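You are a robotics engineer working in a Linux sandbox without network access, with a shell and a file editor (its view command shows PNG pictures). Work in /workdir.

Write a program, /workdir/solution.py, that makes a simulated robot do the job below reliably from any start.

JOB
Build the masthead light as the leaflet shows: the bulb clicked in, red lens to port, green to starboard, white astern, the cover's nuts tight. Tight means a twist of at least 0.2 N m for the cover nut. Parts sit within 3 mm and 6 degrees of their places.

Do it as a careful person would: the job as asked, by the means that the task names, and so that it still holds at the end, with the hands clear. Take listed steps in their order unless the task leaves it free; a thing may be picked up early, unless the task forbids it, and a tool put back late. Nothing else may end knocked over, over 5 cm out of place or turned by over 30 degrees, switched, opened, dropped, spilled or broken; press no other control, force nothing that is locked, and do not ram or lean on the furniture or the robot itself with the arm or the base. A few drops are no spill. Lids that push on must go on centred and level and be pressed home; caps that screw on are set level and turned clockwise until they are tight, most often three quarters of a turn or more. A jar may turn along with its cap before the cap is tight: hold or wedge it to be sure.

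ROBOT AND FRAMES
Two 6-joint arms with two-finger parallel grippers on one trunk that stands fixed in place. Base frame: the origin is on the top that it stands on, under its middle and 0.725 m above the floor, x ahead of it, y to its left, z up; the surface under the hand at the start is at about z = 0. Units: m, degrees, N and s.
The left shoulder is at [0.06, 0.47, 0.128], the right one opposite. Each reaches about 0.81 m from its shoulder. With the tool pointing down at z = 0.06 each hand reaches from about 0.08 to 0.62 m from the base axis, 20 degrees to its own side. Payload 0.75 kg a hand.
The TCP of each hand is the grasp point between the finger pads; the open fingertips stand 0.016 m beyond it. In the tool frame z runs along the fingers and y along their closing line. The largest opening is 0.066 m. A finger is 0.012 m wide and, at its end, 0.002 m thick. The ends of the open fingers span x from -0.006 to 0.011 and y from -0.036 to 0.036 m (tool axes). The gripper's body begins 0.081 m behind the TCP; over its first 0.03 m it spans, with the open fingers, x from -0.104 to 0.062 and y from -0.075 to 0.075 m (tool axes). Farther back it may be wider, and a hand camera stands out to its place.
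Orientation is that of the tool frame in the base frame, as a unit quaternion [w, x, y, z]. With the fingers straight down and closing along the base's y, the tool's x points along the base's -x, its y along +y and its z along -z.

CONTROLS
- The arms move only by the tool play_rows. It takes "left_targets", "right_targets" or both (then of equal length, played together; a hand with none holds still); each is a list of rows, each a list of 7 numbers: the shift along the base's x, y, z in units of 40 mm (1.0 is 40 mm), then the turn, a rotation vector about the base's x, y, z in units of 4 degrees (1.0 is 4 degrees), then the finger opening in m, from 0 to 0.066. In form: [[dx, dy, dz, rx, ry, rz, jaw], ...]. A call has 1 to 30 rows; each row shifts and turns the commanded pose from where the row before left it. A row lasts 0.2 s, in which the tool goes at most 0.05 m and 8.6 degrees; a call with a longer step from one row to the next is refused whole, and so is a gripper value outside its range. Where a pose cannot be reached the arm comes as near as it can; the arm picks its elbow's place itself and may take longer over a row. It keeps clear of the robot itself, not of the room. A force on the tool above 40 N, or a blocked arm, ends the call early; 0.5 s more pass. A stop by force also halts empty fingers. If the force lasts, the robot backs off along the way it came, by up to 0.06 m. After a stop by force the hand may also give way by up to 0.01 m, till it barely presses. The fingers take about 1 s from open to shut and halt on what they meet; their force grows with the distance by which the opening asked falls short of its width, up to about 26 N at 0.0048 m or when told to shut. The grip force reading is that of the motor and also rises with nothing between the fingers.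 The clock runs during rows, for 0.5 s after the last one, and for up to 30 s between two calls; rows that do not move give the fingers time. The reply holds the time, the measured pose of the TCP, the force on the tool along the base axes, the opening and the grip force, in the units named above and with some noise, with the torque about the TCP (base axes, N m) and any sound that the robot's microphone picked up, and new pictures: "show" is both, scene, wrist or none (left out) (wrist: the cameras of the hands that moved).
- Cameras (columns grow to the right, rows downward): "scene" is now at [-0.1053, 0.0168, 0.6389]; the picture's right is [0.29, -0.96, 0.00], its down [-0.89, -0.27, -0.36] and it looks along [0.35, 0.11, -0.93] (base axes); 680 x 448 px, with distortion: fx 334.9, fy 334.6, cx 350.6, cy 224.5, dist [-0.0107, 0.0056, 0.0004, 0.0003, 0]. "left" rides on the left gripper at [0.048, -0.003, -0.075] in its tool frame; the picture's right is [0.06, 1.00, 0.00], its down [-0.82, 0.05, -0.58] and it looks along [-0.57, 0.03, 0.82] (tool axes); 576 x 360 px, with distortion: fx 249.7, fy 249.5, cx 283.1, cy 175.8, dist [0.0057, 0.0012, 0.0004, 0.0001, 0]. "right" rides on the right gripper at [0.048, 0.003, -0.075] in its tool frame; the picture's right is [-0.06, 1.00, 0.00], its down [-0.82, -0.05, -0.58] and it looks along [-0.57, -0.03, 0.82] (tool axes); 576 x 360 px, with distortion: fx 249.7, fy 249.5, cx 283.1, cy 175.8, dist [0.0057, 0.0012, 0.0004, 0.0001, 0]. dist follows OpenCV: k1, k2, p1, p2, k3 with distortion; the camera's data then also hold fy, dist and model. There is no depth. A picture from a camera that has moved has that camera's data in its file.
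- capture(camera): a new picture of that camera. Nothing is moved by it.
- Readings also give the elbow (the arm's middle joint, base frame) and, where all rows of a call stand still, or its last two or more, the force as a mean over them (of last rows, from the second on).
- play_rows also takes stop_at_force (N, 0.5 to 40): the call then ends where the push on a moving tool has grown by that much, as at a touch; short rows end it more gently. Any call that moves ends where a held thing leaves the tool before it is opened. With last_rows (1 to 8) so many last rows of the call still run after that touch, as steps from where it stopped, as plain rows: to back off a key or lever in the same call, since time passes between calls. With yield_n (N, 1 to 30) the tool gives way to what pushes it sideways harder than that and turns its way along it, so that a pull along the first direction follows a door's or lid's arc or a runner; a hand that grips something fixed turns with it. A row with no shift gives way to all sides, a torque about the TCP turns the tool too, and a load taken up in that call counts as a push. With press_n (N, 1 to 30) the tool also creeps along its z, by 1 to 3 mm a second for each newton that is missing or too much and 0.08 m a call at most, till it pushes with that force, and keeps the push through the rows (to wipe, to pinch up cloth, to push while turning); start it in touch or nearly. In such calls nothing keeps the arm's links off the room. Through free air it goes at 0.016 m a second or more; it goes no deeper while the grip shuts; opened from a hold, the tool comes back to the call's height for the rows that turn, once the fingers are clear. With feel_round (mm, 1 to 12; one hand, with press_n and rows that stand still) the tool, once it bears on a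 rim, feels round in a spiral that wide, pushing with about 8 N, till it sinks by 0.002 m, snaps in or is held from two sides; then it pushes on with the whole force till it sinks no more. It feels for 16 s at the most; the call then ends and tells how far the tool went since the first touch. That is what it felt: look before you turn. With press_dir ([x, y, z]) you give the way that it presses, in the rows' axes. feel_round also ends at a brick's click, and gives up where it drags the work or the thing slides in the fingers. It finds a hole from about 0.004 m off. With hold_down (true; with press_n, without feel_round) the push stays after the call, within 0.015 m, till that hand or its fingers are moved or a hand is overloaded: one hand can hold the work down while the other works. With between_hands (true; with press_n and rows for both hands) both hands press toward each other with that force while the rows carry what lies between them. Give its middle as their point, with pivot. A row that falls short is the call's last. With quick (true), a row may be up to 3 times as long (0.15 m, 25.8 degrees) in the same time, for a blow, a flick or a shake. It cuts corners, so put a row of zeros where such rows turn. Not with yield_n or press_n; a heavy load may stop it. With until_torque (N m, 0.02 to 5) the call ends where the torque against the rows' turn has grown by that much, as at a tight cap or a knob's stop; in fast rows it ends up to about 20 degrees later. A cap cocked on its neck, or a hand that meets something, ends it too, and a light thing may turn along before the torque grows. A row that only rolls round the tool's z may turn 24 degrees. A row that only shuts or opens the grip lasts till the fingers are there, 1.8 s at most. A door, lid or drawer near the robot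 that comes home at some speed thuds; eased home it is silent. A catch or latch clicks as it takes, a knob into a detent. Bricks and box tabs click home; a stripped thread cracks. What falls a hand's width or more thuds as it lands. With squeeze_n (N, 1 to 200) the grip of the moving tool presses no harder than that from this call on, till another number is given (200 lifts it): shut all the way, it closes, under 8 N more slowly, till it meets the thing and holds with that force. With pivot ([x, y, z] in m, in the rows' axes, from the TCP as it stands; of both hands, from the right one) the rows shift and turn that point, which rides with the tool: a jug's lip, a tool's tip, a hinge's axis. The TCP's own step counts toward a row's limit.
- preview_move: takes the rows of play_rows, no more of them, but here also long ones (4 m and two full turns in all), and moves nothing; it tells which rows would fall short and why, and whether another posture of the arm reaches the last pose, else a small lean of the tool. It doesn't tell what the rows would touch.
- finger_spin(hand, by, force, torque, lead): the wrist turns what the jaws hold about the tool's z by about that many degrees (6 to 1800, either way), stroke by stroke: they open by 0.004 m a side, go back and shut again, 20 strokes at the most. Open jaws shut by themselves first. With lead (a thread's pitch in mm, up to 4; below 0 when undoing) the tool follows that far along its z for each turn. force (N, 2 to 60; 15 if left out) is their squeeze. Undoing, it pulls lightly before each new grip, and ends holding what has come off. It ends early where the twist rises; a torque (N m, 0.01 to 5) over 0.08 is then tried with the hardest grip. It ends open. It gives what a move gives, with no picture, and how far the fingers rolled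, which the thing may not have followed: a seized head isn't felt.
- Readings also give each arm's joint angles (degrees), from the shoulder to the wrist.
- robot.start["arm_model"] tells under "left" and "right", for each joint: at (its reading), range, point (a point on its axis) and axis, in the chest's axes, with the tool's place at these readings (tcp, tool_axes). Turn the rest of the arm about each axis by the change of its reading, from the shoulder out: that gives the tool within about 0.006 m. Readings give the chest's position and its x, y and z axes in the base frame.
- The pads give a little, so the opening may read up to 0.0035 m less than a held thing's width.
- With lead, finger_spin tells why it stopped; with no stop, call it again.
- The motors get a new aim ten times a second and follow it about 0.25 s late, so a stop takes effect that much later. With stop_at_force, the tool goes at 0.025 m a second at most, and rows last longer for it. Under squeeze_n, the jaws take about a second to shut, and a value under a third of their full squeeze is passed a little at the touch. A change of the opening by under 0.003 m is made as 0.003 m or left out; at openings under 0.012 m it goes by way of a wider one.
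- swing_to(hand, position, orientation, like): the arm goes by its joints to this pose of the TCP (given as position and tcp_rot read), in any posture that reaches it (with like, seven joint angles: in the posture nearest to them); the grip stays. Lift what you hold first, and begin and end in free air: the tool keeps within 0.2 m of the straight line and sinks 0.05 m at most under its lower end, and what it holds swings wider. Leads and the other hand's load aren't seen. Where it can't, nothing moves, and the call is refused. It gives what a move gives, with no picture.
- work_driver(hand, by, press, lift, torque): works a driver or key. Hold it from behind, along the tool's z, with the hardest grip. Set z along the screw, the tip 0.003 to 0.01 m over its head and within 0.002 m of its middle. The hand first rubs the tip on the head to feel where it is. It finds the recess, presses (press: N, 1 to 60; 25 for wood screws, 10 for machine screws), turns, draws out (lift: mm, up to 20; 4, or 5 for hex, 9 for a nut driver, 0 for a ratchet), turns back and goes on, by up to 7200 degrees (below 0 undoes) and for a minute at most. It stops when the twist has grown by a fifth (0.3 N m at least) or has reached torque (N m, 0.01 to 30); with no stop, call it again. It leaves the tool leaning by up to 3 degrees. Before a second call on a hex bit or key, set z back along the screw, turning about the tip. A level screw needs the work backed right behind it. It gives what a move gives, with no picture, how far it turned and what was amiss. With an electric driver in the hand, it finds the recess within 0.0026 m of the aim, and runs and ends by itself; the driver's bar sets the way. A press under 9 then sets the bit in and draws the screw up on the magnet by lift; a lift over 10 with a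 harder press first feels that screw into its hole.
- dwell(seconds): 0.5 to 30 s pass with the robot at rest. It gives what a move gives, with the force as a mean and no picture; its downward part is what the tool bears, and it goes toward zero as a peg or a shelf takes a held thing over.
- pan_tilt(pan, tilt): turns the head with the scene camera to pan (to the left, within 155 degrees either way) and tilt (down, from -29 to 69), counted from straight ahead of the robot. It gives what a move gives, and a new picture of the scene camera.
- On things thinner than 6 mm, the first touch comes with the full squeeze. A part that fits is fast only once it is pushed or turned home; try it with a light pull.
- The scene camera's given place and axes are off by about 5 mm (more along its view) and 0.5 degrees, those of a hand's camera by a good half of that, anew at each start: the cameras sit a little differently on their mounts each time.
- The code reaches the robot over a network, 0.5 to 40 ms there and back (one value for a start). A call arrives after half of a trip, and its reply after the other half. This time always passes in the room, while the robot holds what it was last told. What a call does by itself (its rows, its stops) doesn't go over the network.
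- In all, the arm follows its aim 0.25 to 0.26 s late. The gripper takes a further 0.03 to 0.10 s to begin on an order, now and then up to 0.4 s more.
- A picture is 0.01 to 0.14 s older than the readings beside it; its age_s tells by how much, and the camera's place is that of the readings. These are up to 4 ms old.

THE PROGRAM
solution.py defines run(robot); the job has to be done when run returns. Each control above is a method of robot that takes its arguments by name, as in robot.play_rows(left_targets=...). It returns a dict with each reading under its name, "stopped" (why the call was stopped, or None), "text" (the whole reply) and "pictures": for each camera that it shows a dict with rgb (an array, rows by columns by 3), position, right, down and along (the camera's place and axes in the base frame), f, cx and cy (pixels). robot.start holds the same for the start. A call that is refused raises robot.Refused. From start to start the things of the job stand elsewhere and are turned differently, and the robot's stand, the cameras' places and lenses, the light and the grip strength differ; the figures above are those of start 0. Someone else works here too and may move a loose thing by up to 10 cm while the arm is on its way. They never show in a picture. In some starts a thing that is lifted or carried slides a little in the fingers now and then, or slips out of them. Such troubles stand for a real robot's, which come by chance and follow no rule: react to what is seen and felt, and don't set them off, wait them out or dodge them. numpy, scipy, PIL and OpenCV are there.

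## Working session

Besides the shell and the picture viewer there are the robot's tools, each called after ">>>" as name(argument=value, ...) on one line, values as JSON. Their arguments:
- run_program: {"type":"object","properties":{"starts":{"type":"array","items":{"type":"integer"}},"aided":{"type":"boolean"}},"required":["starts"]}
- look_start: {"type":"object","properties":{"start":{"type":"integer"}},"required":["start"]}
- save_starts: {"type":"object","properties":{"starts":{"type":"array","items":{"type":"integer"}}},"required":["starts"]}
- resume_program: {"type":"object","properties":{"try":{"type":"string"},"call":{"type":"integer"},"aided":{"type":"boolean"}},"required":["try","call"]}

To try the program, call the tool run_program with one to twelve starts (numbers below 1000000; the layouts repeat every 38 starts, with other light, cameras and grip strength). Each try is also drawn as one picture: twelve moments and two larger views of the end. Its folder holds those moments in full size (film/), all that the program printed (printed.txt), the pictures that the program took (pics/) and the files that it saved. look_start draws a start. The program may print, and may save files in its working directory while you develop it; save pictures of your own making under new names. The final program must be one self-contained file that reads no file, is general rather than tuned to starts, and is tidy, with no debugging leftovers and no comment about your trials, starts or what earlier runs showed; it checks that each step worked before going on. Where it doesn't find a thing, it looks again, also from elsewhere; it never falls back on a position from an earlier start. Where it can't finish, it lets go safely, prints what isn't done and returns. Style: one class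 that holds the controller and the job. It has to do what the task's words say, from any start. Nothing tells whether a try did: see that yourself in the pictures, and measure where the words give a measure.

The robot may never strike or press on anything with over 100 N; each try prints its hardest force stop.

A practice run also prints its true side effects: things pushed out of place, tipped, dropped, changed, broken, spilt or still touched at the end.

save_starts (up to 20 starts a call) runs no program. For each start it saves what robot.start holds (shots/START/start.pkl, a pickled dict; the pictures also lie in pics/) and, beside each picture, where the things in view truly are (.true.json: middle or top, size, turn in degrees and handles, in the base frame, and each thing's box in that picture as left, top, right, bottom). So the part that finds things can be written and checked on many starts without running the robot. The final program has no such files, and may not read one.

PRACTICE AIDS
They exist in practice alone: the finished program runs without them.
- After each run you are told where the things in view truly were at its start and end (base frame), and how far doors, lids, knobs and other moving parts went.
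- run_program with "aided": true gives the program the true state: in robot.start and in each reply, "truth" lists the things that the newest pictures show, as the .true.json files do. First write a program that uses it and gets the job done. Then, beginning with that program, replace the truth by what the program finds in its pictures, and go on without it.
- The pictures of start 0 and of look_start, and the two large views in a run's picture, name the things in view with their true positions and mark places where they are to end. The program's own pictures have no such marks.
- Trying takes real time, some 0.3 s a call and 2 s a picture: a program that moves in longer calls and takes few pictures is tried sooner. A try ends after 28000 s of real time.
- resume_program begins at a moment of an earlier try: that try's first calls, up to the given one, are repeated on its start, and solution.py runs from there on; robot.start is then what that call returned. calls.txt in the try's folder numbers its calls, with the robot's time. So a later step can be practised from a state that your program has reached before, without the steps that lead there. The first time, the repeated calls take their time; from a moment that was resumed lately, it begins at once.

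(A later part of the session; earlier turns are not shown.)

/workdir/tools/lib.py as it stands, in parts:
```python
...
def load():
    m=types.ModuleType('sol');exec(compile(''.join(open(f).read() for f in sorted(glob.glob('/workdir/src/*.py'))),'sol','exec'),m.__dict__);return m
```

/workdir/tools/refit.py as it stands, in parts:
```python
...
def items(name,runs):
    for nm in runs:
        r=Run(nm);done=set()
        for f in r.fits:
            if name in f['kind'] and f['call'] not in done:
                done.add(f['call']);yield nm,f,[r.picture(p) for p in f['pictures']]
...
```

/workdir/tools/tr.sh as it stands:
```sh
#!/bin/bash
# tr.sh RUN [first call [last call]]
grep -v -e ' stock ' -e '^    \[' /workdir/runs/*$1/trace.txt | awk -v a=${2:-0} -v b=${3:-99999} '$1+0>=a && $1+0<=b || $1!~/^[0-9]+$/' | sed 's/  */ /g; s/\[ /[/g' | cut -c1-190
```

View /workdir/start0/pics/000_scene.png

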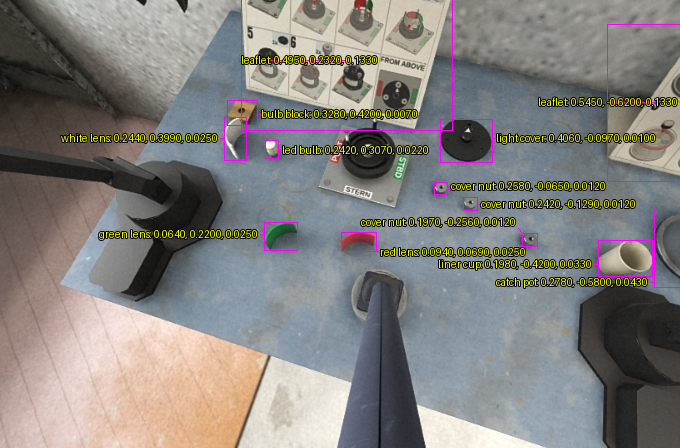

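```bash
cd /workdir && cat runs/016_start2/trace.txt | cut -c1-160; tools/tr.sh 013_start0 | awk 'NR>6' | cut -c1-150 | head -150
```

```text
   4     6 none [ 0.    1.6  -0.2   0.11  0.    0.  ]
   5     8 none [-0.1 -0.3 -0.1 -0.   0.  -0. ]
   6    11 none [-0.8  -0.4   0.   -0.    0.23 -0.11]
   8    19 one call 4.5 0.44999999999999996 [-0.    2.5   0.1  -0.   -0.11  0.57]
  29    36 20 calls 3.0 0.3 [-0.5   2.1  -0.2   0.11  0.    0.11]
  31    44 one call -9.0 -0.8999999999999999 [-0.2  -8.7  -0.1  -0.23 -0.   -0.92]
  52    61 20 calls -6.0 -0.6 [ 0.5  -7.    0.4   0.12 -0.12 -0.69]
  54    70 one call 13.5 2.1 [-0.1  13.2   0.3  -0.12  0.    1.95]
  75    86 20 calls 9.0 1.4000000000000001 [ 0.    8.2  -0.1  -0.01  0.    1.6 ]
  77    95 one call -18.0 -3.9000000000000004 [ -0.4  -18.9    0.     0.13   0.11  -3.9 ]
  98   111 20 calls -12.0 -2.6 [ -0.   -11.6    0.6   -0.11   0.    -2.52]
  98   111 cpu 0.580677098
 43 70 inspect bulb score 0.71 support 0.67 rest 0 (246.3 303.7 0.0 y0.0 t0.0) T [242, 307, 22] y91.0 t0 foot 0.0
 49 77 settle 5 [-0.08 -0.18 0.21] [-0.03 -0.16 0.1 ]
 50 78 grip 0.0194 [0.41 -0.3 0.34 0.08 0.04 0.05]
 54 83 load support 0.55 [0.11 0.12 -0.25 -0.09 -0.68 -0.13] (281.5 97.5 151.0 y-19.0 t0.7) T [278, 99, 172] y72.0 t0 foot 0.15
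 55 84 settle 1 [-0.08 -0.24 -0.51] [0.09 0.12 -0.23]
 56 84 load support 0.60 [-0.31 0.09 0.02 -0.11 -1.01 -0.07] (283.2 96.5 122.4 y-19.0 t1.1) T [279, 99, 144] y72.0 t1 foot 0.122
 62 91 settle 6 [-0.41 -0.4 -0.09] [-0.09 -0. 0.21]
 63 92 lower [0.03 -0.72 12.65 -0.32 -0.01 -0.05] want 12.0 [0.8, -1.2, 4.1] 
 64 93 lower [-0.17 -0.73 12.05 -0.32 -0.01 -0.05] want 9.0 [1.3, -2.3, 12.4] 
 65 95 lower [-0.17 -0.74 12.01 -0.54 -0.15 -0.05] want 6.0 [-1.7, -0.5, 15.5] 
 67 96 load support 0.61 [0.12 0.02 -1. -0.13 0.07 -0.12] (282.3 95.8 66.5 y-19.1 t0.3) T [279, 98, 87] y72.0 t2 foot 0.065
 68 97 settle 1 [-0.17 -0.02 -0.22] [0.07 -0.09 0.03]
 69 98 lower [0.36 -0.31 13.02 -0.03 -0.06 0.06] want 12.0 [1.4, -0.6, 3.8] 
 70 99 lower [0.26 -0.22 12.72 -0.03 -0.06 0.06] want 9.0 [2.0, -2.5, 12.9] 
 71 100 lower [0.06 -0.12 12.66 -0.19 -0.1 0.07] want 6.0 [0.9, -0.4, 14.6] 
 73 101 load support 0.68 [0.1 -0.03 -0.69 -0.18 -0.61 -0.16] (282.5 97.4 66.9 y-19.0 t0.7) T [279, 100, 87] y72.0 t2 foot 0.064
 79 107 settle 6 [-1.01 -0.41 0.02] [-0.14 0.22 -0.06]
 80 108 lower [1.1 0.1 14.9 0.08 -0.32 -0.19] want 12.0 [0.0, 1.6, 11.2] 
 81 109 lower [1.1 0.09 14.86 -0.14 -0.46 -0.19] want 9.0 [2.4, -1.4, 15.2] 
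 83 110 load support 0.68 [0.05 0.06 -0.11 -0.13 -0.12 -0.05] (285.2 97.3 69.4 y-19.3 t0.5) T [282, 100, 89] y71.0 t3 foot 0.066
 87 114 settle 4 [0.23 0.02 0.43] [0.11 -0.12 -0.13]
 88 115 lower [-0.35 0.04 13.2 -0.13 -0.13 -0.29] want 12.0 [1.1, -3.2, 5.3] 
 89 116 lower [-0.72 -0.37 9.98 -0.27 0.08 -0.12] want 9.0 [0.4, -1.9, 4.2] 
 90 117 lower [-1.02 -0.31 6.89 -0.33 -0.01 -0.13] want 6.0 [0.7, -2.8, 3.2] 
 91 118 lower [-0.82 -0.52 4.74 -0.17 0.03 -0.13] want 3.0 [-0.2, -2.2, 3.6] 
 92 119 pushed [-1.14 -0.45 3.93 -0.08 -0.03 -0.14] [-1.3, 1.6, 8.0] 
 93 120 press 8 [-1.03 -0.45 3.53 -0.08 -0.03 -0.14] [-4.3, 4.6, 9.9] 
 94 121 HEARD snap
 94 121 press 11 [-1.03 -0.74 2.8 -0.02 0.07 -0.13] [-2.1, 2.4, 13.2] snap
 100 127 seated support 0.52 [-1.21 -0.05 0.43 -0.03 -0.02 -0.02] T [278, 100, 72] y71.0 t0 foot 0.05
 104 132 leg red lens left cost 0.24 grasp (106.9 66.0 44.0 y114.0 t180.0) stop None
 108 140 inspect red lens score 0.82 support 0.59 rest 0 (105.9 64.0 0.0 y22.0 t0.0) T [94, 69, 25] y27.0 t0 foot 0.0
 109 142 settle 1 [0.23 -0.02 -1.27] [0.1 -0. 0.09]
 110 142 inspect red lens score 0.82 support 0.62 rest 0 (104.5 67.2 0.0 y26.6 t0.0) T [94, 69, 25] y27.0 t0 foot 0.0
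 116 148 settle 5 [0.96 0.31 0.87] [0.07 -0.25 -0.12]
 117 150 grip 0.0032 [-0.41 0.96 -0.92 -0.12 -0.27 0.12]
 122 155 load support 0.95 [0.64 -0.63 -0.15 0.02 0.8 -0.47] (307.4 134.8 145.9 y57.1 t0.9) T [299, 131, 171] y56.0 t0 foot 0.146
 123 156 settle 1 [-0.14 -0.41 0.48] [-0.11 0.07 -0.08]
 124 156 load support 0.96 [-0.01 -0.16 -0.08 -0.14 0.09 0.45] (306.5 132.3 121.6 y55.8 t0.2) T [298, 130, 147] y55.0 t1 foot 0.122
 130 164 settle 6 [0.16 0.04 0.21] [0.02 0.2 -0.16]
 131 165 lower [-0.52 0.46 7.11 0.1 0.1 -0.42] want 7.3 [0.6, -2.0, 2.8] 
 132 166 lower [-0.52 0.52 1.87 0.53 0.34 -0.09] want 3.7 [-2.3, 3.3, 0.8] 
 133 167 lower [-0.2 0.11 0.73 0.23 0.19 -0.06] want 0.0 [5.2, -5.7, -0.3] 
 134 168 pushed [-0.5 0.6 -0.37 0.23 0.19 -0.06] [3.0, -3.4, 2.7] 
 139 173 seated support 0.74 [-0.58 0.85 1.01 0.13 0.04 -1.69] T [298, 130, 75] y55.0 t0 foot 0.05
 143 178 leg green lens left cost 0.12 grasp (73.8 220.8 44.0 y146.0 t180.0) stop None
 146 185 inspect green lens score 0.84 support 0.66 rest 0 (72.4 219.6 0.0 y52.7 t0.0) T [64, 220, 25] y53.0 t0 foot 0.0
 148 187 settle 2 [0.51 0.4 -0.51] [-0.09 -0.11 0.27]
 149 187 inspect green lens score 0.83 support 0.70 rest 0 (71.8 220.0 0.0 y52.5 t0.0) T [64, 220, 25] y53.0 t0 foot 0.0
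 153 192 settle 3 [-0.21 0.06 -0.21] [0.16 -0.09 0.14]
 154 193 grip 0.0032 [-0.11 -0.41 0.42 0. 0.29 -0.04]
 158 200 load support 0.91 [-0.13 0.39 -0.06 -0.43 0.22 0.62] (307.5 59.5 143.6 y-56.7 t0.5) T [300, 69, 169] y-57.0 t0 foot 0.144
 160 202 settle 2 [-0.36 -0.14 0.57] [-0.18 -0.07 0.23]
 161 202 load support 0.85 [-0.03 -0.09 -0.13 -0.12 0.05 0.47] (306.8 60.6 121.5 y-56.9 t0.2) T [300, 70, 147] y-57.0 t1 foot 0.122
 167 210 settle 6 [1.52 -0.48 0.78] [-0.32 -0.41 -0.2 ]
 168 211 lower [-0.02 -0.06 8.64 0.01 -0.17 -0.39] want 7.3 [2.6, -4.5, 3.4] 
 169 212 lower [-0.21 -0.19 3.76 0.2 0.01 -0.17] want 3.7 [1.5, -1.6, 4.2] 
 170 213 lower [-0.29 -0.14 0.01 0.01 -0.15 0.19] want 0.0 [3.3, -5.5, 6.6] 
 171 214 pushed [-0.19 -0.24 0.03 -0.1 -0.19 -0.17] [-0.6, -0.4, 9.7] 
 176 219 seated support 0.73 [0.35 0.16 -2.56 -0.66 -0.63 0.75] T [299, 70, 75] y-56.0 t0 foot 0.05
 180 226 leg white lens left cost 0.34 grasp (250.2 404.4 44.0 y-170.0 t180.0) stop None
 183 232 inspect white lens score 0.75 support 0.72 rest 0 (246.3 405.4 0.0 y101.8 t0.0) T [244, 399, 25] y102.0 t0 foot 0.0
 186 235 settle 3 [-0.29 0.35 -0.06] [-0.03 -0. -0.21]
 187 235 inspect white lens score 0.72 support 0.69 rest 0 (246.2 405.1 0.0 y101.3 t0.0) T [244, 399, 25] y102.0 t0 foot 0.0
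 193 242 settle 5 [-1.27 -0.36 -0.86] [0.04 0.36 0.32]
 194 243 grip 0.0036 [2.5 0.4 1.89 -0.25 0.56 -0.32]
 198 249 load support 0.83 [-0.64 -0.17 -0.03 0.13 -0.08 -0.91] (241.5 95.2 143.0 y-179.4 t0.4) T [248, 99, 167] y-180.0 t0 foot 0.142
 202 253 settle 4 [0.61 0.92 -0.55] [0. 0.09 0.13]
 203 253 load support 0.84 [-0.13 0.06 0.07 -0.09 -0.05 0.13] (238.9 95.3 122.5 y179.8 t0.1) T [245, 99, 147] y179.0 t0 foot 0.122
 209 261 settle 6 [-0.23 1.45 0.01] [0.36 0.06 0.05]
 210 262 lower [-0.79 0.15 2.07 0.44 0.09 0.1 ] want 7.3 [-3.6, 1.5, 0.5] 
 211 263 lower [-0.84 0.39 4.28 -0.11 0.18 0.11] want 3.7 [4.6, -12.1, -0.9] 
 212 264 lower [-0.76 -0.36 -0.92 0.21 0.17 0.1 ] want 0.0 [-1.5, -0.1, 9.3] 
 213 265 pushed [-1.04 0.72 -1.33 -0.12 0.02 0.1 ] [3.7, -11.5, 0.3] 
 218 270 seated support 0.63 [0.28 0.84 -0.4 -0.27 1.01 -0.43] T [247, 101, 75] y-180.0 t0 foot 0.05
 222 276 leg cover right cost 2.08 grasp (412.0 -100.0 24.5 y-160.0 t180.0) stop (154.0 -72.0 0.0 y60.0 t0.0)
 249 314 cal right [123 201 129 197 154 182 247 123 75 107 153 236 419] median 0.68 
 249 314 cal right [601 868 520 698 525 632 880 555 330 429 708 907 1971] median 0.45 
 252 326 inspect cover score 0.80 support 0.76 rest 0 (408.8 -99.6 0.0 y-1.4 t0.0) T [406, -97, 10] y-91.0 t0 foot 0.0
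 254 328 settle 2 [0.68 0.11 0.7 ] [0.14 0.05 -0.09]
 255 328 inspect cover score 0.67 support 0.72 rest 0 (409.5 -98.9 0.0 y-1.7 t0.0) T [406, -97, 10] y-91.0 t0 foot 0.0
 261 336 settle 5 [-0.71 -0.29 -0.46] [0.05 0.1 0.15]
 262 337 grip 0.023 [-0.28 0.17 -0.55 -0.05 -0.06 0.34]
 267 344 load support 0.90 [-0.19 0.1 0.93 -0.24 -0.05 -0.59] (153.3 -72.8 63.1 y60.6 t0.7) T [150, -71, 73] y-30.0 t1 foot 0.063
 268 345 settle 1 [0.12 0.98 0.39] [0.29 -0.09 -0.05]
 269 347 put [-0.49 -1.56 -1.01 -0.27 0.15 0.04]
 274 354 leg cover left cost 0.06 grasp (156.0 -76.0 24.5 y106.0 t180.0) stop None
 277 363 inspect cover score 0.79 support 0.79 rest 0 (153.5 -75.4 0.0 y59.9 t0.0) T [150, -72, 10] y-30.0 t0 foot 0.0
 280 366 settle 3 [0.77 0.63 0.56] [0.27 0.16 0.23]
 281 366 inspect cover score 0.66 support 0.84 rest 0 (154.0 -76.2 0.0 y59.9 t0.0) T [150, -72, 10] y-30.0 t0 foot 0.0
 287 374 settle 5 [-0.1 -0.68 1.79] [-0.37 -0.04 -0.07]
 288 376 grip 0.0227 [-1.09 0.07 -1.42 -0.06 -0.45 0.31]
 292 381 load support 0.90 [-1.02 -0.47 -0.57 0.11 0.34 -0.87] (284.7 99.4 167.7 y1.2 t0.5) T [281, 103, 178] y-89.0 t0 foot 0.168
 296 386 settle 4 [0.33 1.59 -1.91] [0.14 0.16 0.13]
 297 386 load support 0.92 [-0.01 0.02 -0.04 -0.06 0.06 0.15] (282.6 94.4 124.2 y-0.3 t0.3) T [279, 98, 135] y-91.0 t1 foot 0.124
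 303 391 settle 6 [0.48 -1.15 1.41] [-0.22 -0.12 -0.08]
 304 392 lower [0.02 -0.19 14.36 -0.07 -0.1 0.08] want 15.2 [-2.3, 2.8, 1.9] 
 305 393 lower [-0.28 -0.2 13.96 -0.07 -0.1 0.08] want 11.4 [-0.9, -0.2, 8.1] 
 306 394 lower [-0.25 -0.44 7.34 0.18 0.23 0.08] want 7.6 [-0.1, -0.6, 3.3] 
 307 396 lower [-0.12 -0.37 4.3 -0.14 0.11 0.08] want 3.8 [5.4, -9.2, 0.7] 
 308 397 lower [-0.21 -0.32 0.09 -0.11 0.01 0.18] want 0.0 [0.2, -0.8, 5.8] 
 309 398 pushed [-0.22 -0.42 0.09 -0.11 0.01 0.07] [-0.9, 2.1, 8.3] 
 314 402 seated support 0.88 [-0.89 0.44 -0.16 -0.05 -0.29 -0.03] T [277, 101, 110] y-90.0 t0 foot 0.101
 318 409 leg nut left cost 0.37 grasp (262.0 -68.0 23.0 y120.0 t180.0) stop None
 321 415 inspect nut score 0.92 support 0.80 rest 0 (262.0 -68.1 0.0 y0.0 t0.0) T [258, -65, 12] y110.0 t0 foot 0.0
 323 418 settle 2 [-0.05 0.13 -0.63] [0.03 -0.05 -0.09]
 324 418 inspect nut score 0.92 support 0.80 rest 0 (261.5 -68.0 0.0 y0.0 t0.0) T [258, -65, 12] y110.0 t0 foot 0.0
 328 423 settle 3 [-0.23 0.11 0.84] [-0.13 -0.09 -0.07]
 329 424 grip 0.0238 [0.31 -0.45 -0.33 0.14 -0.11 0.06]
 333 433 load support 0.85 [-0.49 0.07 0.88 0.17 0.16 -0.02] (321.9 100.5 167.7 y155.2 t0.1) T [318, 103, 181] y-96.0 t1 foot 0.17
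 337 437 settle 4 [0.88 -0.26 0.16] [-0.19 -0.16 0.03]
 338 437 load support 0.79 [-0.64 0.13 0.24 0.01 -1.17 -0.09] (323.8 96.5 121.9 y155.4 t1.3) T [320, 99, 135] y-95.0 t0 foot 0.124
 344 443 settle 6 [0.51 -0.3 0.3 ] [-0.01 -0.12 0.1 ]
 345 444 lower [-0.4 1.56 8.18 0.57 0.21 -0.19] want 9.5 [0.1, -0.6, 3.4] 
 346 445 lower [-0.66 1.54 4.91 0.33 0.29 -0.19] want 6.0 [7.7, -9.4, 1.5] 
 347 446 pushed [-0.37 1.22 4.95 0.25 0.04 -0.19] [-1.8, 2.6, -0.1] 
 348 449 stroke 295 [-0.66 0.65 28.16] [-0.01, 0.1, 0.05] 0.0234 None T [321, 100, 124] y-31.0 t0 foot 0.112
 351 455 settle 1 [0.06 -0.03 0.63] [-0.3 -0.23 0.22]
 353 461 stroke 590 [-0.3 0.19 27.94] [0.42, 0.09, 0.04] 0.0238 None T [321, 100, 123] y34.0 t0 foot 0.111
 358 469 settle 3 [0.27 -0.2 -0.05] [-0.22 0. -0.1 ]
 360 475 stroke 885 [-0.37 0.39 26.77] [0.06, 0.05, 0.07] 0.0241 None T [321, 100, 122] y99.0 t0 foot 0.111
 366 483 settle 4 [-0.16 0.02 1.76] [0.1 0.17 -0.1 ]
 368 488 stroke 1181 [0.47 0.07 25.01] [0.12, 0.09, 0.07] 0.0238 None T [320, 100, 121] y165.0 t0 foot 0.11
 372 494 settle 2 [0.24 -0.1 1.02] [-0.06 -0.15 0.06]
 374 501 stroke 1476 [0.02 -0.03 24.87] [-0.25, -0.18, 0.04] 0.0234 None T [321, 100, 120] y-128.0 t0 foot 0.109
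 379 509 settle 3 [0.06 0.31 -1.38] [0.1 0.17 -0.02]
 381 515 stroke 1772 [0.29 0.5 26.33] [0.05, -0.08, 0.04] 0.0234 None T [320, 100, 120] y-64.0 t0 foot 0.108
 387 524 settle 4 [-0.05 0.43 -0.7 ] [0.1 0.17 0.06]
 389 528 stroke 2067 [0.37 0.39 25.05] [0.02, -0.25, 0.04] 0.0234 None T [321, 100, 119] y1.0 t0 foot 0.107
 395 537 settle 4 [-0.06 0.13 -0.19] [0.02 0.09 -0.01]
 397 542 stroke 2328 [0.29 0.59 23.7 ] [-0.35, -0.09, -0.04] 0.0234 stopped in row 14 (left hand): the torque grew by the amount asked; the commanded 
 403 548 settle 4 [1.4 0.93 -4.03] [-0.06 -0.01 -0.23]
 404 566 STOPPED the twist at the wrist rose to the torque asked for
 404 566 spin , tilt: [5.0, 63.0]
fingers rolled: 64.0
strokes: 2
stopped: the twist at the wrist rose to the torque asked for [5.64 2.96 27.41] T [321, 100, 118] y95.0 t0 foot 0.107
 408 569 seated support 0.91 [-0.19 -0.24 -0.96 -0.41 -0.89 0.05] T [321, 100, 118] y95.0 t0 foot 0.107
 412 577 leg nut right cost 2.06 grasp (202.0 -258.0 23.0 y-120.0 t180.0) stop (140.0 20.0 0.0 y30.0 t0.0)
 415 582 inspect nut score 0.92 support 0.79 rest 0 (200.4 -257.9 0.0 y0.0 t0.0) T [197, -256, 12] y-164.0 t0 foot 0.0
 416 584 settle 1 [-0.12 -0.17 0.83] [-0.2 -0.23 0.15]
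 417 584 inspect nut score 0.91 support 0.75 rest 0 (200.1 -257.7 0.0 y0.0 t0.0) T [197, -256, 12] y-164.0 t0 foot 0.0
 423 590 settle 5 [0.9 -0.73 -0.39] [-0.31 -0.2 0.01]
 424 592 grip 0.0234 [0.03 -1.13 0.01 0.29 0.02 -0.01]
 430 599 load support 0.82 [-1.42 1.18 1.75 -0.06 0.89 -0.34] (138.3 20.7 62.9 y30.1 t1.4) T [135, 23, 76] y-135.0 t1 foot 0.064
 433 602 settle 3 [-0.37 0.59 0.04] [0.12 0. 0.28]
 434 604 put [0.21 -0.78 -1.3 -0.36 -0.06 -0.05]
 440 613 leg nut left cost 0.00 grasp (142.0 18.0 23.0 y100.0 t180.0) stop None
 444 619 inspect nut score 0.89 support 0.88 rest 0 (141.0 16.3 0.0 y0.0 t0.0) T [137, 21, 12] y-135.0 t0 foot 0.0
 447 622 settle 3 [0.63 -4.33 5.81] [-0.52 -0.19 -0.03]
```

```bash
cd /workdir && python - <<'E'
import pickle,glob
seen=set()
for f in sorted(glob.glob('runs/01[1-6]*/dbg.pkl')):
    d=pickle.load(open(f,'rb'))
    for n,kw,r in d['log']:
        import re
        s=r.get('stopped')
        if s:
            k=re.sub(r'[-\d.]+','#',s)
            if k not in seen: seen.add(k);print(f,n,s)
        h=r.get('heard')
        if h and h not in seen: seen.add(h);print('HEARD',h)
print(r.keys())
d=pickle.load(open('runs/013_start0/dbg.pkl','rb'))
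print([ (k,v) for k,v in d['log'][403][2].items() if k not in('truth','text')])
print(d['log'][402][2]['truth'][:3])
E
cat runs/013_start0/printed.txt | tail; ls runs/013_start0
```

```text
HEARD thud, thud
runs/011_start1/dbg.pkl play_rows stopped in row 5 (left hand): the force on the tool passed its limit at 43 N (the readings are from after the stop); the commanded pose is now the measured one
HEARD snap
runs/013_start0/dbg.pkl play_rows stopped in row 14 (left hand): the torque grew by the amount asked; the commanded pose is now the measured one
runs/013_start0/dbg.pkl finger_spin the twist at the wrist rose to the torque asked for
runs/013_start2/dbg.pkl play_rows stopped in row 6 (left hand): the held thing left the tool; the commanded pose is now the measured one
HEARD thud
dict_keys(['stopped', 'text', 'clock', 'left_position', 'left_tcp_rot', 'left_ft_force', 'left_mean force', 'left_ft_torque', 'left_grip_width', 'left_grip_force', 'left_joint angles', 'left_elbow', 'right_position', 'right_tcp_rot', 'right_ft_force', 'right_mean force', 'right_ft_torque', 'right_grip_width', 'right_grip_force', 'right_joint angles', 'right_elbow', "left joints allow a turn about the tool's z of", 'chest position', 'chest axes', 'head pan, tilt', 'truth', 'pictures'])
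[('stopped', 'the twist at the wrist rose to the torque asked for'), ('clock', 565.8), ('left_position', [0.332, 0.1145, 0.135]), ('left_tcp_rot', [-0.023, 0.991, 0.134, -0.008]), ('left_ft_force', [0.8, -1.5, 0.3]), ('left_mean force', [0.32, -0.55, -0.03]), ('left_ft_torque', [0.0, -0.09, -0.02]), ('left_grip_width', 0.0374), ('left_grip_force', 0.1), ('left_joint angles', [52.8, 20.8, 0.0, 79.3, -0.5, 82.7, -111.6]), ('left_elbow', [0.158, 0.3409, 0.387]), ('right_position', [0.2982, -0.461, 0.2837]), ('right_tcp_rot', [0.012, 0.011, 0.999, 0.044]), ('right_ft_force', [0.3, 0.7, -1.0]), ('right_mean force', [0.07, 0.06, -0.01]), ('right_ft_torque', [-0.01, 0.01, 0.01]), ('right_grip_width', 0.0461), ('right_grip_force', 0.1), ('right_joint angles', [-2.1, -22.8, 0.0, 102.2, 5.2, 99.3, 0.1]), ('right_elbow', [-0.0011, -0.4683, 0.428]), ('chest position', [0.0, -0.0001, 0.128]), ('chest axes', [[1.0, 0.0, 0.0], [0.0, 1.0, 0.0], [0.0, 0.0, 1.0]]), ('head pan, tilt', [5.0, 63.0]), ('fingers rolled', 64.0), ('strokes', 2), ('pictures', {})]
[{'name': 'white lens', 'centre': [0.247, 0.101, 0.075], 'size': [0.024, 0.077, 0.05], 'yaw': -180.0, 'tilt': 0, 'foot_top_z': [0.05, 0.1]}, {'name': 'light cover', 'centre': [0.277, 0.101, 0.11], 'size': [0.114, 0.114, 0.019], 'yaw': -90.0, 'tilt': 0, 'foot_top_z': [0.101, 0.12]}, {'name': 'cover nut', 'centre': [0.242, -0.129, 0.012], 'size': [0.025, 0.025, 0.023], 'yaw': -42.0, 'tilt': 0, 'foot_top_z': [0.0, 0.023]}]
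The masthead light is built.
calls.txt
dbg.pkl
film
film.png
pics
printed.txt
solution.py
trace.txt
```

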